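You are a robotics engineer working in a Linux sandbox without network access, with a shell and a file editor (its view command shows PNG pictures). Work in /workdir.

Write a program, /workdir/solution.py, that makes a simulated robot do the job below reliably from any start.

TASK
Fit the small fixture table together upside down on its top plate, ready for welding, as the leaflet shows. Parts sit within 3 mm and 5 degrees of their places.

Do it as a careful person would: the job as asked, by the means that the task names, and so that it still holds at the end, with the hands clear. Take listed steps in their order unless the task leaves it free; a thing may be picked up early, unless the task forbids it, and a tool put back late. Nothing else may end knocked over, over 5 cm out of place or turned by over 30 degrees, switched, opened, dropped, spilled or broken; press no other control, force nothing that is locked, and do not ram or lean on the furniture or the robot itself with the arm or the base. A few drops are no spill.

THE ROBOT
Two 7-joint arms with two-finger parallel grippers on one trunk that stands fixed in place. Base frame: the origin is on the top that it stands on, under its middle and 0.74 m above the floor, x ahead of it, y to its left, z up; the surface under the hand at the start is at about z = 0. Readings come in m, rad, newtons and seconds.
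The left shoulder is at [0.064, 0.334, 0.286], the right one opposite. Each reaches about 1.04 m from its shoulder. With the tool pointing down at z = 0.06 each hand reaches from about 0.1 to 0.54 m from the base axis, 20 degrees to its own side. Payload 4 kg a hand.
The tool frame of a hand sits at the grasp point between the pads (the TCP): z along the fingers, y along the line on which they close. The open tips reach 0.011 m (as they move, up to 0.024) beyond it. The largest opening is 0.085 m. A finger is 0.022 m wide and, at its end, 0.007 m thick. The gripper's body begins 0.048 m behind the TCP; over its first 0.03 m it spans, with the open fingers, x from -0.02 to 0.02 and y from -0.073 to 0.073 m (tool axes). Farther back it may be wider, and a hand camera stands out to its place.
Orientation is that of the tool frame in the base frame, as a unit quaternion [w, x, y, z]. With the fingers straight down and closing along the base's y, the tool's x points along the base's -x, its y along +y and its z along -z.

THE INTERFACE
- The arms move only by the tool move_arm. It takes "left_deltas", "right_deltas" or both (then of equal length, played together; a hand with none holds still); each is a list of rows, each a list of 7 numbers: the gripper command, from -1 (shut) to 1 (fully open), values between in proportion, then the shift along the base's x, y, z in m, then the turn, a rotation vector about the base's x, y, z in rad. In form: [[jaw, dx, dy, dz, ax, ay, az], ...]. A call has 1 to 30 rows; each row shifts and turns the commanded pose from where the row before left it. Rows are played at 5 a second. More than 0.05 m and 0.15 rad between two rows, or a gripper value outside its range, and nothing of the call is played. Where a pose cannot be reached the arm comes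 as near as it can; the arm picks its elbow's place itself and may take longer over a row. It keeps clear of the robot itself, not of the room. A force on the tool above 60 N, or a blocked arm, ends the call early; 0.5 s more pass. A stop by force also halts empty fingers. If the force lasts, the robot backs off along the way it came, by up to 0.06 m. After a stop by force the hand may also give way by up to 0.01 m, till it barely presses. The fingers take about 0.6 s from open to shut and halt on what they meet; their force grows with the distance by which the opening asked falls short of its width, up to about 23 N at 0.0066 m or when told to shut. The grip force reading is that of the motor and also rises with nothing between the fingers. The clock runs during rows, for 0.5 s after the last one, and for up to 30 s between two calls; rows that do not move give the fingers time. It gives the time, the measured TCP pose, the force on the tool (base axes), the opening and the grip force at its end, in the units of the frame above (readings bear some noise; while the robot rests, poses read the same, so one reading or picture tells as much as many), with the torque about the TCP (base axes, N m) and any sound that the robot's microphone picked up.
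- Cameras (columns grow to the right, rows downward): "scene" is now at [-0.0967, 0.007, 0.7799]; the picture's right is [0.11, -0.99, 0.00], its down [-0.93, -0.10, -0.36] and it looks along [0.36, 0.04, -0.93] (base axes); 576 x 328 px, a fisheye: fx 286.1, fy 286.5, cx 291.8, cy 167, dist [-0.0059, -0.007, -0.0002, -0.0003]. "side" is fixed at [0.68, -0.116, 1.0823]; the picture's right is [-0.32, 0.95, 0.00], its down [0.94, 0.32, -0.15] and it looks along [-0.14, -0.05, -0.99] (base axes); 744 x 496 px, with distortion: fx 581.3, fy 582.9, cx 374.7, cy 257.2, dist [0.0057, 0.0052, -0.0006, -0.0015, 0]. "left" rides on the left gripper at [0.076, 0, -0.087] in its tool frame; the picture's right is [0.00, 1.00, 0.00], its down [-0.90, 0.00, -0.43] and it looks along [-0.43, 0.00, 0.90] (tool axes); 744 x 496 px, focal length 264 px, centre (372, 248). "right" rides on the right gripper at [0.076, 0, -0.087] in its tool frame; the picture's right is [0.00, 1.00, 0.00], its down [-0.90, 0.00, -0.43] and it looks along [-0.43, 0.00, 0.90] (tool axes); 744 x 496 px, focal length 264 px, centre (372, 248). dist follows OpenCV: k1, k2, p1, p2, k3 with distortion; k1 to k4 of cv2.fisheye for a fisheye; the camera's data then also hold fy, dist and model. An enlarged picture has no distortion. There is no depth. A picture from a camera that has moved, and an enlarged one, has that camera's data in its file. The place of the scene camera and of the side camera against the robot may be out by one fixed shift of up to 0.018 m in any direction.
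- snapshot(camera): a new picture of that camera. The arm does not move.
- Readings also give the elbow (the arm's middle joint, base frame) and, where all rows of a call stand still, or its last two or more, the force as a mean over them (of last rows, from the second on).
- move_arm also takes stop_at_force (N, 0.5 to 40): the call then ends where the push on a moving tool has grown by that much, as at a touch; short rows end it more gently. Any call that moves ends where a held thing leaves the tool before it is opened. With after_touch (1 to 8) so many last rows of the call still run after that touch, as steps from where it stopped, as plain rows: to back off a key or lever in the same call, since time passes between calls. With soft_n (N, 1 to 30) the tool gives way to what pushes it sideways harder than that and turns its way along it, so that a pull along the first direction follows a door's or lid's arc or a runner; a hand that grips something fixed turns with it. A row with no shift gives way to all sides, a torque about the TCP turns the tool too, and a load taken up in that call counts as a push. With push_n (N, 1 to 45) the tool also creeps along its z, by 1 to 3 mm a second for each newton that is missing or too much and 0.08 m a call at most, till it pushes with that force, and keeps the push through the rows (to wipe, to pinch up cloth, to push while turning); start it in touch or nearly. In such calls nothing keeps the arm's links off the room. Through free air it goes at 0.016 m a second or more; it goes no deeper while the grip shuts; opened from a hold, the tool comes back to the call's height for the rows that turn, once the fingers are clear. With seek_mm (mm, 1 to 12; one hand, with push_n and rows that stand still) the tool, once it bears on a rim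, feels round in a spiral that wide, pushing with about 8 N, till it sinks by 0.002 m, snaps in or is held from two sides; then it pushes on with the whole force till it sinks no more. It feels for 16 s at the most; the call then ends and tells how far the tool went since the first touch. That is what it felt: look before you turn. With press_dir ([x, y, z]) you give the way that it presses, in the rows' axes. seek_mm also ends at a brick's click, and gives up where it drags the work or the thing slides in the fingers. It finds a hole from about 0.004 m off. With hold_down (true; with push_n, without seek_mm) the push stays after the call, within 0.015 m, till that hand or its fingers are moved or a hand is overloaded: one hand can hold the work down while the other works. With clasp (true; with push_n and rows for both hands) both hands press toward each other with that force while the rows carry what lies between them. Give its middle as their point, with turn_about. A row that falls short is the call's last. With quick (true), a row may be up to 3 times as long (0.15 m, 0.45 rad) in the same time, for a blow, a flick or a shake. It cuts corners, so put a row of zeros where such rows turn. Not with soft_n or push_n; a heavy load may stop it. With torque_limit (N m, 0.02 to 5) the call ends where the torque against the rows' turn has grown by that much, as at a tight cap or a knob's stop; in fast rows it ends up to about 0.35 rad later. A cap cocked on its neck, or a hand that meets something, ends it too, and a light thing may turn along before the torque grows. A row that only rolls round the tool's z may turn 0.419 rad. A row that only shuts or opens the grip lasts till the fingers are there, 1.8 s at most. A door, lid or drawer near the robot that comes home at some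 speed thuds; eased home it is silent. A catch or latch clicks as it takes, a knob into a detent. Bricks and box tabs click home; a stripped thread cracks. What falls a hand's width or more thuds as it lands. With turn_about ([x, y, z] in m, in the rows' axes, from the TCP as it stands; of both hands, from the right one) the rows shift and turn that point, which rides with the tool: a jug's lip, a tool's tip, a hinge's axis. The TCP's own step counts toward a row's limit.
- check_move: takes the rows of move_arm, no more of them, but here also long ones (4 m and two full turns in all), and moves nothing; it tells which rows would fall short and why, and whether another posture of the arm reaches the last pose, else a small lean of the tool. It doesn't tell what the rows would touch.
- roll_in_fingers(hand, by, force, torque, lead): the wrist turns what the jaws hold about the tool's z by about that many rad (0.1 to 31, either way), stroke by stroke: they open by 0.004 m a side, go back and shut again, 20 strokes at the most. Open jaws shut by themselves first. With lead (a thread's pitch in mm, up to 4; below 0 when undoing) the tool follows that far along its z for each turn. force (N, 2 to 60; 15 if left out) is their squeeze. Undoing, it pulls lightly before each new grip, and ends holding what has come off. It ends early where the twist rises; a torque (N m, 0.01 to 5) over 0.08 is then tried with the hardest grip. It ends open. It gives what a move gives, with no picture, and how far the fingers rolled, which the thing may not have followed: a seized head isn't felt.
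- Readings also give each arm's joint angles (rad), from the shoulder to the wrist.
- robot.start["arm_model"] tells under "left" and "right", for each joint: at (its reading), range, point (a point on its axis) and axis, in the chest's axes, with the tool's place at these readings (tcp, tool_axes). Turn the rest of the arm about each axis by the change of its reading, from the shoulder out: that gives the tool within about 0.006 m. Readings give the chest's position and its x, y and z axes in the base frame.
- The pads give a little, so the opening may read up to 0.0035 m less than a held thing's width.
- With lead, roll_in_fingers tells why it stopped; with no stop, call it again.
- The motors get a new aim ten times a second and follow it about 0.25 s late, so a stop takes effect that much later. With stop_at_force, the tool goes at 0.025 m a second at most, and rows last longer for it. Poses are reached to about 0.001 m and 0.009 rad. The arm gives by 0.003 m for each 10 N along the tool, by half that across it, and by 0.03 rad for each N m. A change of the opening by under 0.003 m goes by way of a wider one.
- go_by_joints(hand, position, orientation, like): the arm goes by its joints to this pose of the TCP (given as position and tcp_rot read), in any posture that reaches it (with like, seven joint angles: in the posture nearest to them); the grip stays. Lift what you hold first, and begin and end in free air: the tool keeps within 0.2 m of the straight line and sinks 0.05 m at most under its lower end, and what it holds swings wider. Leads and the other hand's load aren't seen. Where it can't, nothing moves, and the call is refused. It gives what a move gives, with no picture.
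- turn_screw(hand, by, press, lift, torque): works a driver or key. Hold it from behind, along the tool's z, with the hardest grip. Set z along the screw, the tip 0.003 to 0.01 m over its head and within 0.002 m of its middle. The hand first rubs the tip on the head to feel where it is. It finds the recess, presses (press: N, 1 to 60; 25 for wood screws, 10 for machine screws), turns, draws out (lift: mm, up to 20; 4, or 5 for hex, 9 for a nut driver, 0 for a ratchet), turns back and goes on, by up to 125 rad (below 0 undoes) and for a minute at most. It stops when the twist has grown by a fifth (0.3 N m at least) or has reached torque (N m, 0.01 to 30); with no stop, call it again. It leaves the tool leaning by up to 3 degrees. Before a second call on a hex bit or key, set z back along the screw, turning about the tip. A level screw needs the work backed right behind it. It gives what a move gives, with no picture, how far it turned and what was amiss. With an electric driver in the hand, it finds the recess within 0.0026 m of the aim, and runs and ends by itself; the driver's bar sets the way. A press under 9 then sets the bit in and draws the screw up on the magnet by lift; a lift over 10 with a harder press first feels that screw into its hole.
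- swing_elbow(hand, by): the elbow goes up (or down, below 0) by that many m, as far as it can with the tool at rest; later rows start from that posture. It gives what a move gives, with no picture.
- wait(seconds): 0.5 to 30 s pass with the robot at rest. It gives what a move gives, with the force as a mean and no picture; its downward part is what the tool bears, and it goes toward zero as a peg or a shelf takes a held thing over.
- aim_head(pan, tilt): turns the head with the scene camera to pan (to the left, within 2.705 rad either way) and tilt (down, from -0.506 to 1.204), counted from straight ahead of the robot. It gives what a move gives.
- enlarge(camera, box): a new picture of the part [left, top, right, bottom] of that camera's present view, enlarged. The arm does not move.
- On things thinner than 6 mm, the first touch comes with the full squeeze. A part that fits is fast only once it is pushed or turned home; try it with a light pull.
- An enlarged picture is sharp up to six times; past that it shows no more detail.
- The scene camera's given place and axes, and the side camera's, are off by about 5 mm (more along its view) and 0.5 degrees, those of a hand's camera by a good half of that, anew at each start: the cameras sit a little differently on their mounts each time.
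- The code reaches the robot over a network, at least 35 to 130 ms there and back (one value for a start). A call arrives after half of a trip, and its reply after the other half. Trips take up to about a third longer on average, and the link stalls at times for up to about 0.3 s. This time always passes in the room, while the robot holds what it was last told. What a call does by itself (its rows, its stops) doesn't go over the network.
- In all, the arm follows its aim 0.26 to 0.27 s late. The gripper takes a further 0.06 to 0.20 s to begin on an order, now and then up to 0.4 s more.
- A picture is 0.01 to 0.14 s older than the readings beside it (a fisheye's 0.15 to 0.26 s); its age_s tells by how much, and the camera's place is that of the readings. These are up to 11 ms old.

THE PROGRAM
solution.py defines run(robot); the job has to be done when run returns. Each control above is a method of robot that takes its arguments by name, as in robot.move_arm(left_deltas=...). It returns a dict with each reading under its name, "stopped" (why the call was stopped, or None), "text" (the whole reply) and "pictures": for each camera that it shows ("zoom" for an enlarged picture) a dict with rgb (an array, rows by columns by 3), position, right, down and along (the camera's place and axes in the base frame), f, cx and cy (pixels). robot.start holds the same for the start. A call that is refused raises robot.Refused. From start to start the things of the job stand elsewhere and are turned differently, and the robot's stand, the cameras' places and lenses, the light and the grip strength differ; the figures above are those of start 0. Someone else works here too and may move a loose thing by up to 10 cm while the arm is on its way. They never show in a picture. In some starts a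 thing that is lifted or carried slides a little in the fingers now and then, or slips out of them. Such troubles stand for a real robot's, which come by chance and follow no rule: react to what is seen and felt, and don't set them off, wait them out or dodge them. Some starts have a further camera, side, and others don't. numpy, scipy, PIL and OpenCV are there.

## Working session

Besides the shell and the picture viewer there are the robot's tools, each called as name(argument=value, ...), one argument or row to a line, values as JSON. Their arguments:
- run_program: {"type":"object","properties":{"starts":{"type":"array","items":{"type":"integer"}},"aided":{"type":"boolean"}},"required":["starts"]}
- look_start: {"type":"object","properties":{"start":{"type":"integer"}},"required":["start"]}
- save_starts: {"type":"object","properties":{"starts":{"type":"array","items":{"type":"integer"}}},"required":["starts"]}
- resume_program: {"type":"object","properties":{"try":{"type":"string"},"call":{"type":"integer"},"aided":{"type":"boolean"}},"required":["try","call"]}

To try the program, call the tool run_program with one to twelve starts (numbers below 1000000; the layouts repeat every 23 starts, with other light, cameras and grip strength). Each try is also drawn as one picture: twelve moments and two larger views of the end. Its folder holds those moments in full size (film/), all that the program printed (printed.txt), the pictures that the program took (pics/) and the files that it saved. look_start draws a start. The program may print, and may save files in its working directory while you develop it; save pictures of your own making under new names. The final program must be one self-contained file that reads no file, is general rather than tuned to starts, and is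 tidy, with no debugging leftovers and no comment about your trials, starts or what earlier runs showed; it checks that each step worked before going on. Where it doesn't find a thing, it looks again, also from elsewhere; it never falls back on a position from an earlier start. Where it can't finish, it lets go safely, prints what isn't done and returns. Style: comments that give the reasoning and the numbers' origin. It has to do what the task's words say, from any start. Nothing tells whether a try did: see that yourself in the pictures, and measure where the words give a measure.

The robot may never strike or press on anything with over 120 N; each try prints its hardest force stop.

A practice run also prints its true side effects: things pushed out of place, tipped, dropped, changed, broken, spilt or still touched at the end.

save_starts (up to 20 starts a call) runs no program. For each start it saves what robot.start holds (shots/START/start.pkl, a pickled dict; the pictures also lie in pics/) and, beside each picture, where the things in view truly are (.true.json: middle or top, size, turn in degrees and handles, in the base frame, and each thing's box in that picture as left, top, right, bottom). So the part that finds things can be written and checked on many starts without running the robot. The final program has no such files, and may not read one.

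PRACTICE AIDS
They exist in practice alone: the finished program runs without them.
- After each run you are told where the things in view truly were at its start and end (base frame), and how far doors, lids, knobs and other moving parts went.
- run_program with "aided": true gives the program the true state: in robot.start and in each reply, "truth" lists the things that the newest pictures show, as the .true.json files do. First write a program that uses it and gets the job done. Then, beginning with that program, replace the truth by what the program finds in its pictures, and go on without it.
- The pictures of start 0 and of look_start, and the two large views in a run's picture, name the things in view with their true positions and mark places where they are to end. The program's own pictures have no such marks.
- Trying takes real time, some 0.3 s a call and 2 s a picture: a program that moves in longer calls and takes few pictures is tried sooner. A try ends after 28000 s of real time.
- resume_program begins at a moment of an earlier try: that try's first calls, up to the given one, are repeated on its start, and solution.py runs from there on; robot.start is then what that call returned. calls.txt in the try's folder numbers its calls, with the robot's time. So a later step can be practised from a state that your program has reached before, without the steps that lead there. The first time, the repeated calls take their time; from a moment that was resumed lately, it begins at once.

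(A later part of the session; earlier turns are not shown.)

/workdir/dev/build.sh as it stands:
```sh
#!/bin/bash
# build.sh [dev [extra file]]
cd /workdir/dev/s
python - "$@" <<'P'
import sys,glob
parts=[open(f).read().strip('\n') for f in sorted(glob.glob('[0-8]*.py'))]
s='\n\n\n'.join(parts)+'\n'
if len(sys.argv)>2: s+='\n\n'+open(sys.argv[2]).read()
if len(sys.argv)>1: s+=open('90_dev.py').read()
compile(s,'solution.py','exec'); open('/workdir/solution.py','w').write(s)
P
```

```bash
cd /workdir && cat dev/hook_drop.py && cat dev/brief.py && cat dev/tr.sh && ls runs | sed -n '50,200p' | tr '\n' ' '
```

```text
_D = dict(rng=None, left=4, seen=None)
_P = {'long rib': 0.33, 'short rib': 0.33, 'leg frame': 0.6}
def _HOOK(job, kw):
    """Practice only: opens the fingers for a moment somewhere along a carry."""
    if not job or not job.held or 'travel' not in _S['stack'] or len(kw) > 1: return
    if _D['rng'] is None: _D['rng'] = np.random.default_rng(int(abs(job.robot.start['left_position'][0] + job.robot.start['left_elbow'][1]) * 1e4))
    if _D['seen'] is job.in_hand or 'grip_anew' in _S['stack']: return
    _D['seen'] = job.in_hand; key = list(kw)[0]; rows = [list(r) for r in kw[key]]; rng = _D['rng']
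    frame = job.held.shape is FRAME
    if len(rows) < 5 or _D['left'] <= (0 if frame and len(job.scene.fitted) >= 8 else 1) or rng.random() > _P[job.held.shape.name]: return
    _D['left'] -= 1; r = int(rng.integers(1, min(17, len(rows) - 1)))
    for row in rows[r:r + 3]: row[0] = float(jaw_for(0.05 if frame else 0.022))
    _log('HOOK', job.held.shape.name[:5], '%d/%d' % (r, len(rows)))
    if len(rows) < 30: rows = (rows[:r + 3] + [[-1.0] + [0.0] * 6] * 3)[:30]
    return {key: rows}
import sys,re,glob,os
def brief(d):
    L=open(d+'/trace.txt').read().split('\n'); out=[]; k=0
    for l in L:
        m=re.match(r'\s*([\d.]+) c(\d+) #(\d+)\s+(.*)',l)
        if not m:
            if l.strip(): out.append('\n'+l)
            continue
        t,c,n,x=m.groups()
        if x.startswith('> advance'): out.append('| %s#%s'%(x.split()[-1],n))
        elif x.startswith('< next_plan None'): out.append('NOPLAN#'+n)
        elif x.startswith('> set_down'): out.append('aside')
        elif x.startswith('> work_in'): k=0
        elif x.startswith("move ['push_n"): k+=1
        elif x.startswith('< work_in'): out.append('w%d%s'%(k,'' if 'True' in x[:20] else 'F'))
        elif x.startswith('< caught True'): out.append('caught')
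        elif x.startswith('> drag'): out.append('DRAG#'+n)
        elif x.startswith('> put_back'): out.append('PUTBACK#'+n)
        elif x.startswith('> grip_anew'): out.append('anew')
        elif x.startswith('< doubted'): out.append('doubt')
        elif x.startswith('> find_lost'): out.append('LOST#'+n)
        elif x.startswith('< add_fallen'): out.append('fallen'+x.split()[2][0])
        elif x.startswith('< track_plate False'): out.append('NOTRACK#'+n)
        elif x.startswith('< pick False'): out.append('BLOCKED#'+n)
        elif x.startswith('< inspect False'): out.append('moved#'+n)
        elif x.startswith('< look NO'): out.append('noview#'+n)
        elif x.startswith('! advance') or x.startswith('! survey') or x.startswith('! assemble'): out.append('!!'+(x[2:90] if 'Dropped' not in x else 'drop')+'#'+n)
        elif x.startswith('MOVED') or x.startswith('REFUSED') or x.startswith('HOOK'): out.append(x[:100]+'#'+n)
        elif x.startswith('by joints') and int(n)>7: out.append('JOINTS#'+n)
        elif x.startswith('CHECK') and 'would fall' in x: out.append('SHORT#'+n)
        elif x.startswith('< skim'): out.append('skim'+x[7])
        elif x.startswith('< route None'): out.append('NOROUTE#'+n)
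        elif x.startswith('END'): out.append('END t%s cpu%s'%(t,c))
        elif x.startswith('Traceback'): out.append('CRASH')
    print(os.path.basename(d),' '.join(out))
for a in sys.argv[1:]:
    for d in sorted(glob.glob('/workdir/runs/'+a+'*'),key=lambda d:(d.split('_start')[0],int(d.split('_start')[1]))): brief(d)
#!/bin/bash
# tr.sh RUN from to
awk -v a=$2 -v b=$3 '{ n=substr($3,2)+0 } n>=a && n<=b' /workdir/runs/$1/trace.txt | grep -v "picture\|> both\|> check_parts\|elbow\|> over_pl\|> let_go\|> advance\|> inspect" | sed 's/  */ /g' | cut -d' ' -f4- | cut -c1-${4:-170}
020_start11 020_start12 020_start2 020_start5 020_start6 020_start8 020_start9 021_start10 021_start13 021_start14 021_start15 021_start16 021_start17 021_start18 021_start19 021_start20 021_start21 021_start23 021_start9 022_start13 022_start16 022_start18 022_start19 022_start23 022_start25 022_start26 022_start27 022_start29 022_start30 022_start34 022_start9 024_start27 025_start27 026_start16 026_start18 026_start19 026_start26 026_start27 026_start29 026_start31 026_start34 026_start35 026_start9 027_start16 027_start18 027_start26 027_start27 027_start29 027_start31 027_start34 027_start35 027_start36 027_start9 028_start37 028_start38 028_start39 028_start40 028_start41 028_start42 028_start43 028_start44 028_start45 028_start46 
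```

```bash
cd /workdir && cat dev/s/90_dev.py; cat dev/ed.py
```

```text
# ================= development recorder (never part of the final file) =================
import pickle, sys, traceback, functools, time as _time
np.set_printoptions(precision=1, suppress=True, linewidth=200)
_out = open('trace.txt', 'w')
_S = dict(t=0, depth=0, truth=[], n=0, pics=[], hist=[], stack=[], job=None, r=None, last={}, notes=[])
_SH = {'long rib': LONG, 'short rib': SHORT, 'red leg frame': FRAME}
_HOOK = globals().get('_HOOK')
def _log(*a): print('%6.1f c%.0f #%d' % (_S['t'], _time.process_time(), _S['n']), ' ' * _S['depth'], *a, file=_out, flush=True)
def _vs(th):
    c = [t for t in _S['truth'] if _SH.get(t['name'], PLATE if 'plate' in t['name'] else LEAFLET if 'leaf' in t['name'] else None) is th.shape]
    if not c: return ''
    t = min(c, key=lambda t: np.linalg.norm(t['centre'] - th.pose.p)); y = np.radians(t['yaw'])
    d = turn(-y * UP) @ (th.pose.p - t['centre']) * 1e3
    return 'vs truth %s yaw %.1f tilt %.1f/%s' % (d, np.degrees(wrap(2 * (bearing(th.pose.R[:, 0]) - y)) / 2), np.degrees(np.arccos(min(1, th.pose.R[2, 2]))), t['tilt'])
def _f(v):
    if isinstance(v, Thing): return '%s@%s' % (v.shape.name, _f(v.pose))
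    if isinstance(v, Shape): return v.name
    if isinstance(v, Plan): return 'PLAN %s %s goal %s' % (_f(v.part), _f(v.grip), _f(v.goal))
    if isinstance(v, Grip): return '[%s cost %.2f tool-tilt %.0f roll %.0f]' % (v.kind, v.cost, np.degrees(np.arccos(-v.start.R[2, 2])), np.degrees(np.arcsin(v.pose.R[2, 1])))
    if isinstance(v, Pose): return '(%.4f %.4f %.4f y%.1f t%.0f)' % (*v.p, np.degrees(bearing(v.R[:, 0])), np.degrees(np.arccos(np.clip(v.R[2, 2], -1, 1))))
    if isinstance(v, (float, np.floating)): return '%.2f' % v
    if isinstance(v, np.ndarray) and v.shape == (3,): return '[%.3f %.3f %.3f]' % tuple(v)
    if isinstance(v, tuple) and len(v) < 5: return ' '.join(map(_f, v))
    if isinstance(v, (bool, np.bool_, int, np.integer)) or v is None: return str(v)
    if isinstance(v, list): return 'x%d' % len(v)
    return '.'
class _Robot:
    def __init__(s, robot): s._r = robot; s.start = robot.start; s.Refused = robot.Refused; _S['truth'] = robot.start.get('truth') or []
    def __getattr__(s, name):
        def call(**kw):
            job = _S['job']
            if _HOOK and name == 'move_arm': kw = _HOOK(job, kw) or kw
            try: r = getattr(s._r, name)(**kw)
            except s.Refused as e: _log('REFUSED', name, e); raise
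            _S['n'] += 1; _S['t'] = r.get('time', _S['t']); _S['truth'] = r.get('truth') or _S['truth']
            read = {k: v for k, v in r.items() if k not in ('pictures', 'arm_model')}
            if 'left_position' in r: _S['r'] = read
            _S['hist'].append((name, list(_S['stack']), read))
            for t in r.get('truth') or []:
                if 'plate' in t['name'] or 'leaf' in t['name']:
                    o = _S['last'].get(t['name'], t); _S['last'][t['name']] = t
                    if np.linalg.norm(np.subtract(o['centre'], t['centre'])) > 0.0015: _log('MOVED', t['name'], o['centre'], t['centre'], o['yaw'], t['yaw'])
            if name in ('snapshot', 'enlarge'):
                p = dict(r['pictures'][kw['camera'] if name == 'snapshot' else 'zoom'])
                p['jpg'] = cv2.imencode('.jpg', p.pop('rgb')[..., ::-1], [cv2.IMWRITE_JPEG_QUALITY, 96, cv2.IMWRITE_JPEG_SAMPLING_FACTOR, cv2.IMWRITE_JPEG_SAMPLING_FACTOR_444])[1]
                st = dict(corr=job.arm.correction, things=[(t.shape.name, t.pose.p, t.pose.R) for t in job.scene.things()],
                          racks={k.name: (t.pose.p, t.pose.R) for k, t in job.scene.racks.items()},
                          fitted={k: (t.pose.p, t.pose.R) for k, t in job.scene.fitted.items()},
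                          held=job.held and (job.held.shape.name, job.in_hand.p, job.in_hand.R)) if job and job.scene else {}
                _S['pics'].append(dict(tag='/'.join(_S['stack'][-3:]), n=_S['n'], cam=kw['camera'], pic=p, read=_S['r'], truth=r.get('truth'), **st))
                _log('picture', len(_S['pics']) - 1)
            elif name == 'swing_elbow': _log('  elbow', kw['by'], r[kw['hand'] + '_elbow'], np.array(r[kw['hand'] + '_position']) * 1e3 - job.arm.aim.p * 1e3, r.get('stopped') or '')
            elif name == 'check_move':
                if 'short' in r['text'] or _S['n'] < 12: _log('  CHECK', r['text'][:170])
            elif name == 'wait' and job and job.arm:
                e = np.array(r[job.arm.side + '_position']) - job.arm.aim.p
                if np.linalg.norm(e) > 0.0015: _log('  rest error', e * 1e3)
            elif name == 'go_by_joints': _log('  by joints', np.array(kw['like']), r.get('stopped') or '')
            elif name == 'move_arm' and job and job.arm:
                a = job.arm; h = a.side; p = np.array(r[h + '_position']); opts = {k: v for k, v in kw.items() if 'deltas' not in k and k != 'press_dir'}
                ex = [l for l in r['text'].split('\n') if 'short' in l or 'sound' in l or 'heard' in l or 'left the' in l]
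                if opts or r['stopped'] or ex or 'caught' in _S['stack'] or np.linalg.norm(p - a.aim.p) > 0.006 and len(kw.get(h + '_deltas', ())) < 30:
                    _log('  move', list(opts), 'pos-aim', turn(-yaw_of(a.aim.R) * UP) @ (p - a.aim.p) * 1e3, 'z %.1f' % (p[2] * 1e3), 'F', turn(-yaw_of(a.aim.R) * UP) @ r[h + '_contact_force'], 'o %.1f' % (r[h + '_opening'] * 1e3), (r['stopped'] or '')[:40], [l[:90] for l in ex] or '')
            return r
        return call
def _trace(cls, name):
    fn = getattr(cls, name)
    @functools.wraps(fn)
    def w(self, *a, **k):
        if cls is Job: _S['job'] = self
        job = _S['job']; quiet = name in ('measure', 'measure_anew', 'track_plate', 'doubted', 'rough_poses', 'lie_of', 'next_plan', 'plan_for', 'route', 'add_standing', 'look', 'travel', 'note'); c0 = _time.process_time()
        if not quiet: _log('>', name, *map(_f, a))
        _S['depth'] += 1; _S['stack'].append(name)
        try: r = fn(self, *a, **k)
        except Exception as e: _log('!', name, repr(e), [(t['centre'], t['yaw'], t['tilt']) for t in _S['truth'] if job.held and _SH.get(t['name']) is job.held.shape] if name in ('advance',) else ''); raise
        finally: _S['depth'] -= 1; _S['stack'].pop()
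        cpu = _time.process_time() - c0
        if name == 'measure':
            if 'measure_anew' in _S['stack']: pass
            elif r > (0.5 if 'lie_of' not in _S['stack'] else 2) or 'inspect' in _S['stack'][-1:] or 'check_parts' in _S['stack'][-1:]: _log('<', name, _f(float(r)), _f(a[0]), _vs(a[0]), _f(_S.get('match')))
        elif name == 'measure_anew': _log('<', name, _f(r), _f(a[0]), _vs(a[0]))
        elif name == 'doubted':
            if r: _log('<', name, r, _f(a[0]), _f(_S.get('match')), _f(_S.get('fitted')), _vs(a[0]))
        elif name == 'track_plate': _log('<', name, _f(r), _f(_S.get('match')), _f(self.scene.plate), _vs(self.scene.plate))
        elif name == 'route':
            if r is None or cpu > 1.5 or len(r) > 3: _log('<', name, r and 'legs %d height %.3f' % (len(r), r[1][0].p[2]), 'cpu %.1f' % cpu)
        elif name == 'next_plan': _log('<', name, _f(r), 'cpu %.1f' % cpu)
        elif name == 'look':
            if not r: _log('<', name, 'NO VIEW', *map(_f, a))
        elif name == 'lie_of': _log('<', name, _f(r), _vs(r[1]), 'cpu %.1f' % cpu)
        elif name == 'note': _log('<', name, _f(a[0]), 'loose' if a[0] in self.scene.loose else 'fitted')
        elif name == 'survey': _log('<', name, [t.shape.name[:2] for t in self.scene.loose], [_f(t) + _vs(t) for t in self.scene.fixed if t.shape is LEAFLET], self.arm.correction * 1e3)
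        elif name in ('work_in', 'caught', 'grip_anew', 'pick'): _log('<', name, _f(r), self.held and _vs(Thing(self.held.shape, self.arm.pose @ self.in_hand)))
        elif r is not None and name not in ('head_view', 'both_sides', 'over_plate', 'plan_for'): _log('<', name, _f(r), 'cpu %.1f' % cpu if cpu > 1.5 else '')
        return r
    setattr(cls, name, w)
for _n in [n for n, f in vars(Job).items() if callable(f) and n[0] != '_' and n not in ('check_hold', 'note_grip', 'crosswise', 'stops', 'at_place', 'measure_from')]: _trace(Job, _n)
for _n in ('next_plan', 'route'): _trace(Scene, _n)
_fit = fit
def fit(*a, **k):
    r = _fit(*a, **k); _S['match'] = tuple(map(float, r)); _S['fitted'] = a[0].pose; return r
_run = run
def run(robot):
    try: _run(_Robot(robot))
    except Exception: _log(traceback.format_exc()); print('CRASH', traceback.format_exc()[-300:])
    finally:
        _log('END'); pickle.dump(_S['pics'], open('log.pkl', 'wb')); pickle.dump(_S['hist'], open('hist.pkl', 'wb'))
def sub(name,old,new,count=1):
    import glob
    path=name if '/' in name else glob.glob('/workdir/dev/s/*%s*'%name)[0]
    s=open(path).read(); assert s.count(old)>=1,(path,old); open(path,'w').write(s.replace(old,new,count))
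```

```bash
cd /workdir && dev/build.sh dev /workdir/dev/hook_drop.py
```

```text
(no output)
```

run_program(
  starts=[9,18,27,29,31,34,16,26],
  aided=true,
)

```text
start 9: the program ran to its end; ended at 854 s after 596 calls; force stops 0; side effects: none; picture: runs/029_start9/film.png
truly, at the start (base frame, m): long rib middle [0.817, 0.175, 0.024], turned -90.0 degrees; short rib middle [0.217, 0.135, 0.024], turned -90.0 degrees; long rib middle [0.772, 0.175, 0.024], turned -90.0 degrees; short rib middle [0.172, 0.135, 0.024], turned -90.0 degrees; long rib middle [0.727, 0.175, 0.024], turned -90.0 degrees; short rib middle [0.127, 0.135, 0.024], turned -90.0 degrees; long rib middle [0.682, 0.175, 0.024], turned -90.0 degrees; short rib middle [0.082, 0.135, 0.024], turned -90.0 degrees; red leg frame middle [0.55, 0.298, 0.058], turned 171.0 degrees; red leg frame middle [0.24, 0.33, 0.058], turned 169.0 degrees; leaflet middle [0.546, -0.158, 0.133], turned -174.0 degrees; slotted top plate middle [0.45, 0.135, 0.003], turned -180.0 degrees
truly, at the end (base frame, m): long rib middle [0.45, 0.227, 0.021], turned 180.0 degrees; short rib middle [0.348, 0.135, 0.021], turned -90.0 degrees; long rib middle [0.45, 0.043, 0.021], turned 0.0 degrees; short rib middle [0.551, 0.135, 0.021], turned -90.0 degrees; long rib middle [0.45, 0.191, 0.021], turned 0.0 degrees; short rib middle [0.313, 0.135, 0.021], turned -90.0 degrees; long rib middle [0.45, 0.078, 0.021], turned 0.0 degrees; short rib middle [0.587, 0.135, 0.021], turned -90.0 degrees; red leg frame middle [0.569, 0.134, 0.063], turned 90.0 degrees; red leg frame middle [0.33, 0.136, 0.063], turned 90.0 degrees; slotted top plate middle [0.45, 0.135, 0.003], turned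 180.0 degrees; leaflet middle [0.546, -0.158, 0.133], turned -174.0 degrees
All ten parts are seen at their places.

start 18: the program ran to its end; ended at 927 s after 686 calls; force stops 0; side effects: none; picture: runs/029_start18/film.png
truly, at the start (base frame, m): long rib middle [0.817, 0.175, 0.024], turned -90.0 degrees; short rib middle [0.217, 0.135, 0.024], turned -90.0 degrees; long rib middle [0.772, 0.175, 0.024], turned -90.0 degrees; short rib middle [0.172, 0.135, 0.024], turned -90.0 degrees; long rib middle [0.728, 0.175, 0.024], turned -90.0 degrees; short rib middle [0.127, 0.135, 0.024], turned -90.0 degrees; long rib middle [0.683, 0.175, 0.024], turned -90.0 degrees; short rib middle [0.083, 0.135, 0.024], turned -90.0 degrees; red leg frame middle [0.516, 0.304, 0.058], turned -162.0 degrees; red leg frame middle [0.239, 0.319, 0.058], turned 21.0 degrees; leaflet middle [0.514, -0.188, 0.133], turned 178.0 degrees; slotted top plate middle [0.45, 0.135, 0.003], turned -180.0 degrees
truly, at the end (base frame, m): long rib middle [0.45, 0.227, 0.021], turned 180.0 degrees; short rib middle [0.349, 0.135, 0.021], turned -90.0 degrees; long rib middle [0.45, 0.191, 0.021], turned -180.0 degrees; short rib middle [0.552, 0.135, 0.021], turned -90.0 degrees; long rib middle [0.45, 0.078, 0.021], turned 0.0 degrees; short rib middle [0.313, 0.135, 0.021], turned -90.0 degrees; long rib middle [0.45, 0.043, 0.021], turned -180.0 degrees; short rib middle [0.587, 0.135, 0.021], turned 90.0 degrees; red leg frame middle [0.331, 0.134, 0.063], turned 90.0 degrees; red leg frame middle [0.569, 0.135, 0.063], turned -91.0 degrees; slotted top plate middle [0.45, 0.135, 0.003], turned 180.0 degrees; leaflet middle [0.514, -0.188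, 0.133], turned 178.0 degrees
All ten parts are seen at their places.

start 27: the program ran to its end; ended at 767 s after 520 calls; force stops 0; side effects: none; picture: runs/029_start27/film.png
truly, at the start (base frame, m): long rib middle [0.817, 0.175, 0.024], turned -90.0 degrees; short rib middle [0.217, 0.135, 0.024], turned -90.0 degrees; long rib middle [0.772, 0.175, 0.024], turned -90.0 degrees; short rib middle [0.172, 0.135, 0.024], turned -90.0 degrees; long rib middle [0.728, 0.175, 0.024], turned -90.0 degrees; short rib middle [0.127, 0.135, 0.024], turned -90.0 degrees; long rib middle [0.683, 0.175, 0.024], turned -90.0 degrees; short rib middle [0.083, 0.135, 0.024], turned -90.0 degrees; red leg frame middle [0.503, 0.317, 0.058], turned 178.0 degrees; red leg frame middle [0.226, 0.281, 0.058], turned 174.0 degrees; leaflet middle [0.452, -0.182, 0.133], turned -169.0 degrees; slotted top plate middle [0.45, 0.135, 0.003], turned -180.0 degrees
truly, at the end (base frame, m): long rib middle [0.45, 0.227, 0.021], turned -180.0 degrees; short rib middle [0.349, 0.135, 0.021], turned -90.0 degrees; long rib middle [0.45, 0.043, 0.021], turned 0.0 degrees; short rib middle [0.552, 0.135, 0.021], turned -90.0 degrees; long rib middle [0.45, 0.191, 0.021], turned -180.0 degrees; short rib middle [0.313, 0.135, 0.021], turned -90.0 degrees; long rib middle [0.45, 0.078, 0.021], turned 0.0 degrees; short rib middle [0.587, 0.135, 0.021], turned -90.0 degrees; red leg frame middle [0.332, 0.134, 0.063], turned 90.0 degrees; red leg frame middle [0.57, 0.135, 0.063], turned 90.0 degrees; slotted top plate middle [0.45, 0.135, 0.003], turned 180.0 degrees; leaflet middle [0.452, -0.182, 0.133], turned -169.0 degrees
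All ten parts are seen at their places.

start 29: the program ran to its end; ended at 927 s after 684 calls; force stops 0; side effects: none; picture: runs/029_start29/film.png
truly, at the start (base frame, m): long rib middle [0.817, 0.175, 0.024], turned -90.0 degrees; short rib middle [0.217, 0.135, 0.024], turned -90.0 degrees; long rib middle [0.772, 0.175, 0.024], turned -90.0 degrees; short rib middle [0.172, 0.135, 0.024], turned -90.0 degrees; long rib middle [0.728, 0.175, 0.024], turned -90.0 degrees; short rib middle [0.127, 0.135, 0.024], turned -90.0 degrees; long rib middle [0.683, 0.175, 0.024], turned -90.0 degrees; short rib middle [0.083, 0.135, 0.024], turned -90.0 degrees; red leg frame middle [0.538, 0.317, 0.058], turned 158.0 degrees; red leg frame middle [0.276, 0.301, 0.058], turned -164.0 degrees; leaflet middle [0.492, -0.154, 0.133], turned -171.0 degrees; slotted top plate middle [0.45, 0.135, 0.003], turned -180.0 degrees
truly, at the end (base frame, m): long rib middle [0.45, 0.227, 0.021], turned 0.0 degrees; short rib middle [0.349, 0.135, 0.021], turned -90.0 degrees; long rib middle [0.45, 0.043, 0.021], turned 0.0 degrees; short rib middle [0.552, 0.135, 0.021], turned -90.0 degrees; long rib middle [0.45, 0.192, 0.021], turned 0.0 degrees; short rib middle [0.313, 0.135, 0.021], turned -90.0 degrees; long rib middle [0.45, 0.078, 0.021], turned 0.0 degrees; short rib middle [0.587, 0.135, 0.021], turned -90.0 degrees; red leg frame middle [0.57, 0.135, 0.063], turned 90.0 degrees; red leg frame middle [0.332, 0.135, 0.063], turned 90.0 degrees; slotted top plate middle [0.45, 0.135, 0.003], turned -180.0 degrees; leaflet middle [0.492, -0.154, 0.133], turned -171.0 degrees
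All ten parts are seen at their places.

start 31: the program ran to its end; ended at 513 s after 349 calls; force stops 0; side effects: none; picture: runs/029_start31/film.png
truly, at the start (base frame, m): long rib middle [0.817, 0.175, 0.024], turned -90.0 degrees; short rib middle [0.217, 0.135, 0.024], turned -90.0 degrees; long rib middle [0.772, 0.175, 0.024], turned -90.0 degrees; short rib middle [0.172, 0.135, 0.024], turned -90.0 degrees; long rib middle [0.727, 0.175, 0.024], turned -90.0 degrees; short rib middle [0.127, 0.135, 0.024], turned -90.0 degrees; long rib middle [0.682, 0.175, 0.024], turned -90.0 degrees; short rib middle [0.082, 0.135, 0.024], turned -90.0 degrees; red leg frame middle [0.47, 0.356, 0.058], turned 178.0 degrees; red leg frame middle [0.361, 0.29, 0.058], turned -172.0 degrees; leaflet middle [0.367, -0.143, 0.133], turned 168.0 degrees; slotted top plate middle [0.45, 0.135, 0.003], turned -180.0 degrees
truly, at the end (base frame, m): long rib middle [0.45, 0.227, 0.021], turned 180.0 degrees; short rib middle [0.276, 0.139, 0.002], turned -91.0 degrees; long rib middle [0.45, 0.043, 0.021], turned 0.0 degrees; short rib middle [0.349, 0.135, 0.021], turned -90.0 degrees; long rib middle [0.45, 0.192, 0.021], turned 0.0 degrees; short rib middle [0.551, 0.135, 0.021], turned 90.0 degrees; long rib middle [0.45, 0.079, 0.021], turned 0.0 degrees; short rib middle [0.28, 0.129, 0.006], turned -90.0 degrees; red leg frame middle [0.47, 0.356, 0.058], turned 178.0 degrees; red leg frame middle [0.617, -0.01, 0.058], turned -180.0 degrees; leaflet middle [0.367, -0.143, 0.133], turned 168.0 degrees; slotted top plate middle [0.45, 0.135, 0.003], turned 180.0 degrees
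Not done: a part is lost. Not fitted: short rib, short rib, leg frame, leg frame.

start 34: the program ran to its end; ended at 722 s after 537 calls; force stops 0; side effects: none; picture: runs/029_start34/film.png
truly, at the start (base frame, m): long rib middle [0.817, 0.175, 0.024], turned -90.0 degrees; short rib middle [0.217, 0.135, 0.024], turned -90.0 degrees; long rib middle [0.772, 0.175, 0.024], turned -90.0 degrees; short rib middle [0.172, 0.135, 0.024], turned -90.0 degrees; long rib middle [0.728, 0.175, 0.024], turned -90.0 degrees; short rib middle [0.127, 0.135, 0.024], turned -90.0 degrees; long rib middle [0.683, 0.175, 0.024], turned -90.0 degrees; short rib middle [0.083, 0.135, 0.024], turned -90.0 degrees; red leg frame middle [0.642, 0.19, 0.058], turned 89.0 degrees; red leg frame middle [0.239, 0.303, 0.058], turned 13.0 degrees; leaflet middle [0.565, -0.142, 0.133], turned -174.0 degrees; slotted top plate middle [0.45, 0.135, 0.003], turned -180.0 degrees
truly, at the end (base frame, m): long rib middle [0.45, 0.227, 0.021], turned -180.0 degrees; short rib middle [0.349, 0.135, 0.021], turned -90.0 degrees; long rib middle [0.45, 0.043, 0.021], turned 0.0 degrees; short rib middle [0.551, 0.135, 0.021], turned -90.0 degrees; long rib middle [0.45, 0.078, 0.021], turned 0.0 degrees; short rib middle [0.313, 0.135, 0.021], turned -90.0 degrees; long rib middle [0.45, 0.191, 0.021], turned 180.0 degrees; short rib middle [0.587, 0.135, 0.021], turned -90.0 degrees; red leg frame middle [0.332, 0.134, 0.063], turned 90.0 degrees; red leg frame middle [0.569, 0.134, 0.063], turned -90.0 degrees; slotted top plate middle [0.45, 0.135, 0.003], turned -180.0 degrees; leaflet middle [0.565, -0.142, 0.133], turned -174.0 degrees
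All ten parts are seen at their places.

start 16: the program ran to its end; ended at 855 s after 613 calls; force stops 0; side effects: none; picture: runs/029_start16/film.png
truly, at the start (base frame, m): long rib middle [0.817, 0.175, 0.024], turned -90.0 degrees; short rib middle [0.217, 0.135, 0.024], turned -90.0 degrees; long rib middle [0.772, 0.175, 0.024], turned -90.0 degrees; short rib middle [0.172, 0.135, 0.024], turned -90.0 degrees; long rib middle [0.728, 0.175, 0.024], turned -90.0 degrees; short rib middle [0.127, 0.135, 0.024], turned -90.0 degrees; long rib middle [0.683, 0.175, 0.024], turned -90.0 degrees; short rib middle [0.083, 0.135, 0.024], turned -90.0 degrees; red leg frame middle [0.518, 0.284, 0.058], turned -177.0 degrees; red leg frame middle [0.271, 0.329, 0.058], turned 23.0 degrees; leaflet middle [0.392, -0.152, 0.133], turned -179.0 degrees; slotted top plate middle [0.45, 0.135, 0.003], turned -180.0 degrees
truly, at the end (base frame, m): long rib middle [0.45, 0.227, 0.021], turned -180.0 degrees; short rib middle [0.349, 0.135, 0.021], turned -90.0 degrees; long rib middle [0.45, 0.043, 0.021], turned 0.0 degrees; short rib middle [0.551, 0.135, 0.021], turned -90.0 degrees; long rib middle [0.45, 0.192, 0.021], turned 0.0 degrees; short rib middle [0.313, 0.135, 0.021], turned -90.0 degrees; long rib middle [0.45, 0.078, 0.021], turned 0.0 degrees; short rib middle [0.587, 0.135, 0.021], turned -90.0 degrees; red leg frame middle [0.541, 0.346, 0.058], turned 147.0 degrees; red leg frame middle [0.331, 0.135, 0.063], turned -90.0 degrees; slotted top plate middle [0.45, 0.135, 0.003], turned 180.0 degrees; leaflet middle [0.392, -0.152, 0.133], turned -179.0 degrees
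Not done: no leg frame can be gripped. Not fitted: leg frame.

start 26: the program ran to its end; ended at 761 s after 518 calls; force stops 0; side effects: none; picture: runs/029_start26/film.png
truly, at the start (base frame, m): long rib middle [0.817, 0.175, 0.024], turned -90.0 degrees; short rib middle [0.217, 0.135, 0.024], turned -90.0 degrees; long rib middle [0.772, 0.175, 0.024], turned -90.0 degrees; short rib middle [0.172, 0.135, 0.024], turned -90.0 degrees; long rib middle [0.728, 0.175, 0.024], turned -90.0 degrees; short rib middle [0.127, 0.135, 0.024], turned -90.0 degrees; long rib middle [0.683, 0.175, 0.024], turned -90.0 degrees; short rib middle [0.083, 0.135, 0.024], turned -90.0 degrees; red leg frame middle [0.558, 0.319, 0.058], turned 13.0 degrees; red leg frame middle [0.321, 0.323, 0.058], turned 18.0 degrees; leaflet middle [0.477, -0.129, 0.133], turned 177.0 degrees; slotted top plate middle [0.45, 0.135, 0.003], turned -180.0 degrees
truly, at the end (base frame, m): long rib middle [0.45, 0.227, 0.021], turned 180.0 degrees; short rib middle [0.349, 0.135, 0.021], turned -90.0 degrees; long rib middle [0.45, 0.043, 0.021], turned 0.0 degrees; short rib middle [0.552, 0.135, 0.021], turned -90.0 degrees; long rib middle [0.45, 0.192, 0.021], turned 0.0 degrees; short rib middle [0.313, 0.135, 0.021], turned -90.0 degrees; long rib middle [0.45, 0.078, 0.021], turned 0.0 degrees; short rib middle [0.587, 0.135, 0.021], turned -90.0 degrees; red leg frame middle [0.569, 0.135, 0.063], turned -90.0 degrees; red leg frame middle [0.332, 0.136, 0.063], turned -90.0 degrees; slotted top plate middle [0.45, 0.135, 0.003], turned 180.0 degrees; leaflet middle [0.477, -0.129, 0.133], turned 177.0 degrees
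All ten parts are seen at their places.
```

```bash
cd /workdir && python dev/brief.py 029
```

```text
029_start9 | 0#35 aside skimT | 0#49 w0 | 1#77 HOOK long  16/29#87 !!drop#88 LOST#89 fallenl | 1#101 anew w0 doubt doubt | 0#155 anew w0 | 2#196 HOOK long  9/16#206 !!drop#207 LOST#208 fallenl doubt doubt | 1#229 aside | 1#248 anew HOOK long  3/5#275 !!drop#276 LOST#277 fallenl | 2#289 aside | 2#308 anew w1 | 3#354 w0 | 4#383 w0 | 5#411 w0 | 6#439 w0 | 7#468 w0 | 8#496 HOOK leg f 14/16#507 !!drop#508 LOST#509 fallenl | 8#521 aside | 8#539 w0 | 9#567 w0 END t853.9 cpu114
029_start16 | 0#35 aside skimT | 0#49 HOOK long  11/27#59 !!drop#60 LOST#61 fallenl | 0#73 anew w2 | 1#117 w1 | 2#147 HOOK long  9/16#157 !!drop#158 LOST#159 fallenl doubt doubt | 0#179 BLOCKED#192 | 0#192 aside | 0#211 anew w0 | 2#253 aside | 2#272 HOOK long  6/17#291 !!drop#292 LOST#293 fallenl | 2#305 aside | 2#324 anew w1 | 3#371 SHORT#372 JOINTS#374 w0 | 4#403 w0 | 5#431 w0 | 6#459 w0 | 7#488 w1 | 8#517 HOOK leg f 7/16#528 !!drop#529 LOST#530 fallenl | 8#544 w0 NOPLAN#572 LOST#572 fallenl NOPLAN#586 LOST#586 fallenl NOPLAN#599 LOST#599 fallenl !!assemble GiveUp('no leg frame can be gripped') #612 END t854.9 cpu140
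029_start18 | 0#35 aside skimT | 0#49 w0 | 1#77 caught w9 | 2#117 HOOK long  11/16#127 !!drop#128 LOST#129 fallenl doubt doubt | 0#165 aside | 0#187 LOST#195 fallenl doubt doubt moved#223 | 0#223 aside skimT | 0#237 aside HOOK long  10/30#252 | 0#257 anew w0 | 1#298 anew w0 | 2#344 w0 | 3#372 w0 | 4#400 w1 | 5#429 w1 | 6#459 w0 | 7#487 HOOK short 7/17#498 !!drop#499 LOST#500 fallens | 7#512 DRAG#520 | 7#536 aside | 7#555 anew w2 | 8#603 w0 | 9#631 HOOK leg f 16/18#641 !!drop#642 LOST#643 fallenl | 9#655 w0 END t927.0 cpu155
029_start26 | 0#35 aside skimT | 0#49 w0 | 1#77 w2 | 2#108 w1 | 3#137 caught w9 | 4#177 w0 | 5#205 w0 | 6#233 w0 | 7#262 HOOK short 9/15#272 !!drop#273 LOST#274 fallens | 7#287 anew w0 | 8#328 HOOK leg f 9/27#339 !!drop#340 LOST#341 fallenl | 8#362 HOOK leg f 7/18#376 !!drop#377 LOST#378 fallenl | 8#400 HOOK leg f 7/10#414 !!drop#415 LOST#416 fallenl | 8#437 aside | 8#456 w1 | 9#488 w0 END t760.5 cpu128
029_start27 REFUSED go_by_joints it found no way there; nothing moved#1 JOINTS#9 | 0#37 w0 | 1#65 HOOK long  5/30#75 !!drop#77 LOST#78 fallenl | 1#90 aside | 1#109 HOOK long  3/30#127 !!drop#129 LOST#130 SHORT#136 JOINTS#138 fallenl | 1#146 HOOK long  9/30#164 !!drop#166 LOST#167 fallenl | 1#179 aside | 1#198 anew w0 | 2#245 w0 | 3#273 w0 | 4#301 w0 | 5#329 w0 | 6#357 w0 | 7#386 w0 | 8#414 HOOK leg f 15/25#424 !!drop#425 LOST#426 fallenl | 8#448 anew w0 | 9#489 w0 END t766.9 cpu122
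029_start29 | 0#35 caught w9 | 1#75 w0 | 2#103 w0 | 3#131 HOOK long  11/15#141 !!drop#142 LOST#143 fallenl doubt doubt | 1#163 aside skimT | 1#181 aside | 1#202 anew w0 | 3#243 aside | 3#262 anew w0 | 4#308 w0 | 5#336 w0 | 6#364 w0 | 7#392 w9F anew HOOK short 3/5#436 !!drop#437 LOST#438 fallens | 7#451 aside | 7#470 anew w0 | 8#516 HOOK leg f 10/27#526 !!drop#527 LOST#528 fallenl | 8#566 HOOK leg f 7/16#580 !!drop#581 LOST#582 fallenl | 8#595 aside SHORT#609 REFUSED go_by_joints it found no way there; nothing moved#610 JOINTS#611 REFUSED go_by_joints it found no way there; nothing moved#611 REFUSED go_by_joints it found no way there; nothing moved#611 REFUSED go_by_joints it found no way there; nothing moved#611 JOINTS#612 JOINTS#613 JOINTS#614 REFUSED go_by_joints it found no way there; nothing moved#614 JOINTS#615 JOINTS#616 JOINTS#617 | 8#622 w0 | 9#650 w0 END t927.2 cpu151
029_start31 | 0#35 aside skimF | 0#49 w1 | 1#79 w2 | 2#110 w0 | 3#139 caught w9 | 4#179 HOOK short 4/6#189 !!drop#190 LOST#191 fallens | 4#203 | 4#211 w0 | 5#239 w0 | 6#267 HOOK short 5/8#277 !!drop#278 LOST#279 fallens | 6#295 !!drop#308 LOST#309 fallens NOPLAN#322 LOST#322 noview#340 NOTRACK#340 !!assemble GiveUp('a part is lost') #348 END t513.1 cpu103
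029_start34 | 0#35 aside skimF HOOK leg f 16/18#45 !!drop#46 LOST#47 fallenl | 0#59 aside skimT | 0#73 HOOK long  2/27#83 !!drop#84 LOST#85 fallenl | 0#97 anew HOOK long  2/5#124 !!drop#125 LOST#126 fallenl | 0#139 anew w2 | 1#182 aside | 1#202 anew w1 | 2#250 w0 | 3#278 w1 | 4#307 w1 | 5#336 w0 | 6#364 w0 | 7#393 w0 | 8#421 HOOK leg f 5/16#432 !!drop#433 LOST#434 fallenl | 8#448 w1 | 9#478 w9F anew w0 END t722.0 cpu110
```

```bash
cd /workdir && dev/tr.sh 029_start16 33 50 200; echo ....; dev/tr.sh 029_start16 515 615 220 | grep -v "move \[" 
```

```text
#34 rest error [ 2.3 -0.3 -0.8]
#35 < calibrate x4 
#35 > find_standing leg frame x4
#35 < measure 0.98 leg frame@(0.2710 0.3283 0.0574 y23.1 t0) vs truth [-0.3 -0.6 -0.6] yaw 0.1 tilt 0.0/0 0.99 0.97 1.00
#35 < measure 0.94 leg frame@(0.5187 0.2839 0.0576 y3.3 t0) vs truth [-0.7 0.1 -0.4] yaw 0.3 tilt 0.1/0 0.42 0.84 0.03
#35 > find_standing long rib x4
#35 < measure 0.88 long rib@(0.7502 0.1745 0.0240 y90.0 t0) 0.88 0.92 0.81
#35 < measure 0.69 long rib@(0.7953 0.1745 0.0239 y90.0 t0) 0.68 0.72 0.63
#35 > find_standing short rib x4
#35 < measure 0.51 short rib@(0.0598 0.1344 0.0236 y90.0 t0) 0.51 0.49 0.54
#35 < measure 0.73 short rib@(0.1049 0.1344 0.0234 y90.0 t0) 0.74 0.73 0.74
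#35 < measure 0.94 short rib@(0.1499 0.1345 0.0234 y90.0 t0) 0.94 0.94 0.94
#35 < survey ['le', 'le', 'lo', 'lo', 'lo', 'lo', 'sh', 'sh', 'sh', 'sh'] ['leaflet@(0.3919 -0.1536 0.0000 y-179.3 t0)vs truth [ 0.1 1.6 -133. ] yaw -0.3 tilt 0.0/0'] [ 0.6 0.5 -4.9 3.1 5.8 -1.6]
#35 > assemble
#35 < next_plan PLAN leg frame@(0.5187 0.2839 0.0576 y3.3 t0) [top cost 0.00 tool-tilt 0 roll 0] goal (0.5187 0.3289 0.0575 y-0.0 t0) cpu 0.1
#38 rest error [ 1.5 0.4 -0.8]
#39 < measure 1.00 leg frame@(0.5187 0.2837 0.0577 y3.3 t0) vs truth [-0.7 0.3 -0.3] yaw 0.3 tilt 0.1/0 1.00 1.00 1.00
#39 < inspect True 
#39 > pick leg frame@(0.5187 0.2837 0.0577 y3.3 t0) [top cost 0.00 tool-tilt 0 roll 0]
#42 move ['stop_at_force'] pos-aim [ 0.5 -0.3 0.3] z 103.5 F [-0.9 0.6 0.6] o 51.3 
#44 < pick True vs truth [ 0.1 0.3 -0. ] yaw 0.4 tilt 0.2/0
#44 > set_down (0.5187 0.3289 0.0575 y-0.0 t0) 0.05
#44 > skim (0.5194 0.3289 0.1083 y-0.0 t180)
#46 < skim True 
#47 move ['stop_at_force'] pos-aim [ 0.9 -2.3 4. ] z 103.3 F [-0.8 -0.2 -4.1] o 29.9 stopped in row 2 (left hand): the force 
#49 < next_plan PLAN long rib@(0.6827 0.1745 0.0240 y90.0 t0) [top cost 0.00 tool-tilt 0 roll 0] goal (0.4502 0.0781 0.0210 y-0.0 t0) cpu 0.7
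....
#516 rest error [-1.2 -0.4 -2.4]
#517 < track_plate True 0.90 0.85 0.96 plate@(0.4501 0.1346 0.0026 y-0.0 t0) vs truth [-0.1 0.4 -0.4] yaw -0.0 tilt 0.0/0
#517 < next_plan PLAN leg frame@(0.5198 0.3265 0.0579 y0.1 t0) [top cost 0.00 tool-tilt 0 roll 0] goal (0.3308 0.1346 0.0626 y-90.0 t0) cpu 0.0
#521 rest error [ 1.6 -2.5 -3.8]
#522 < measure 0.99 leg frame@(0.5200 0.3264 0.0580 y0.1 t0) vs truth [-0. 0.6 -0. ] yaw 0.1 tilt 0.1/0 0.99 0.99 1.00
#522 < inspect True 
#522 > pick leg frame@(0.5200 0.3264 0.0580 y0.1 t0) [top cost 0.00 tool-tilt 0 roll 0]
#527 < pick True vs truth [-1.4 0.4 0.3] yaw 0.0 tilt 0.5/0
#527 > seat (-0.1192 0.0000 0.0600 y-90.0 t0) True
#528 HOOK leg f 7/16
#529 ! travel Dropped() 
#529 ! seat Dropped() 
#529 ! advance Dropped() [([0.541, 0.346, 0.058], 147.0, 180), ([0.271, 0.329, 0.058], 23.0, 0)]
#530 > find_lost [0.416 0.224 0.241]
#534 < track_plate True 0.96 0.90 1.00 plate@(0.4503 0.1344 0.0026 y-0.1 t0) vs truth [-0.3 0.6 -0.4] yaw -0.1 tilt 0.0/0
#534 > add_fallen leg frame . [0.416 0.224 0.000]
#534 < rough_poses x6 
#538 rest error [3.7 0.2 1.6]
#543 rest error [ 2.9 -1.9 0.4]
#544 < lie_of 0.87 leg frame@(0.5412 0.3459 0.0575 y146.8 t180) vs truth [-0.2 0. -0.5] yaw -0.2 tilt 179.9/180 cpu 6.4
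#544 < note leg frame@(0.5412 0.3459 0.0575 y146.8 t180) loose
#544 < add_fallen leg frame@(0.5412 0.3459 0.0575 y146.8 t180) cpu 7.2
#544 < next_plan PLAN leg frame@(0.2710 0.3283 0.0574 y23.1 t0) [top cost 0.20 tool-tilt 6 roll -0] goal (0.3310 0.1345 0.0626 y-90.1 t0) cpu 0.0
#547 rest error [ 1.7 -2.1 3.2]
#548 < measure 0.98 leg frame@(0.2715 0.3280 0.0577 y23.0 t0) vs truth [ 0.1 -1.1 -0.3] yaw -0.0 tilt 0.2/0 0.98 0.97 1.00
#548 < inspect True 
#548 > pick leg frame@(0.2715 0.3280 0.0577 y23.0 t0) [top cost 0.20 tool-tilt 6 roll -0]
#553 < pick True vs truth [ 0.6 0.4 -0.3] yaw -0.1 tilt 0.1/0
#553 > seat (-0.1192 0.0000 0.0600 y-90.0 t0) True
#556 rest error [ 1.5 -0.4 2. ]
#557 < track_plate True 0.93 0.91 0.98 plate@(0.4503 0.1343 0.0026 y0.0 t0) vs truth [-0.3 0.7 -0.4] yaw 0.0 tilt 0.0/0
#560 > work_in (0.3310 0.1326 0.1097 y-90.0 t175)
#562 < work_in True vs truth [ 0.4 -0.1 -0.3] yaw -0.2 tilt 0.1/0
#562 < seat True 
#567 rest error [-0.3 -0.8 -5.3]
#571 rest error [-1.1 1.8 4.4]
#572 < track_plate True 0.90 0.89 0.91 plate@(0.4501 0.1343 0.0027 y0.0 t0) vs truth [-0.1 0.7 -0.3] yaw 0.0 tilt 0.0/0
#572 < next_plan None cpu 0.0
#572 > find_lost [0.541 0.346 0.058]
#576 rest error [-0.9 -0.9 4.6]
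#577 < track_plate True 0.92 0.84 0.98 plate@(0.4502 0.1349 0.0027 y0.0 t0) vs truth [-0.2 0.1 -0.3] yaw 0.0 tilt 0.0/0
#577 > add_fallen leg frame . [0.541 0.346 0.000]
#577 < rough_poses x6 
#580 rest error [-0.8 0.6 4.2]
#585 rest error [ 0.9 -0.8 3. ]
#586 < lie_of 0.87 leg frame@(0.5412 0.3459 0.0574 y146.8 t180) vs truth [-0.2 -0.1 -0.6] yaw -0.2 tilt 179.9/180 cpu 7.6
#586 < note leg frame@(0.5412 0.3459 0.0574 y146.8 t180) loose
#586 < add_fallen leg frame@(0.5412 0.3459 0.0574 y146.8 t180) cpu 8.4
#586 < next_plan None cpu 0.0
#586 > find_lost [0.541 0.346 0.057]
#589 rest error [ 1.1 -0. 2.8]
#590 < track_plate True 0.99 1.00 0.99 plate@(0.4499 0.1347 0.0027 y-0.1 t0) vs truth [ 0.1 0.3 -0.3] yaw -0.1 tilt 0.0/0
#590 > add_fallen leg frame . [0.541 0.346 0.000]
#590 < rough_poses x6 
#593 rest error [-0.3 -0.7 2.9]
#598 rest error [-1. -2. 3.7]
#599 < lie_of 0.86 leg frame@(0.5411 0.3459 0.0573 y146.8 t180) vs truth [-0.1 0.1 -0.7] yaw -0.2 tilt 179.9/180 cpu 7.7
#599 < note leg frame@(0.5411 0.3459 0.0573 y146.8 t180) loose
#599 < add_fallen leg frame@(0.5411 0.3459 0.0573 y146.8 t180) cpu 8.5
#599 < next_plan None cpu 0.0
#599 > find_lost [0.541 0.346 0.057]
#602 rest error [-0.2 -2.3 3.6]
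#603 < track_plate True 0.93 0.88 0.97 plate@(0.4502 0.1347 0.0027 y-0.0 t0) vs truth [-0.2 0.3 -0.3] yaw -0.0 tilt 0.0/0
#603 > add_fallen leg frame . [0.541 0.346 0.000]
#603 < rough_poses x6 
#606 rest error [-1.9 2.2 5.3]
#611 rest error [ 1.5 -0.3 -2. ]
#612 < lie_of 0.85 leg frame@(0.5411 0.3460 0.0574 y146.8 t180) vs truth [-0.1 -0.1 -0.6] yaw -0.2 tilt 179.9/180 cpu 7.9
#612 < note leg frame@(0.5411 0.3460 0.0574 y146.8 t180) loose
#612 < add_fallen leg frame@(0.5411 0.3460 0.0574 y146.8 t180) cpu 8.8
#612 ! plan_for GiveUp('no leg frame can be gripped') 
#612 ! assemble GiveUp('no leg frame can be gripped') 
#612 > withdraw
#613 END
```

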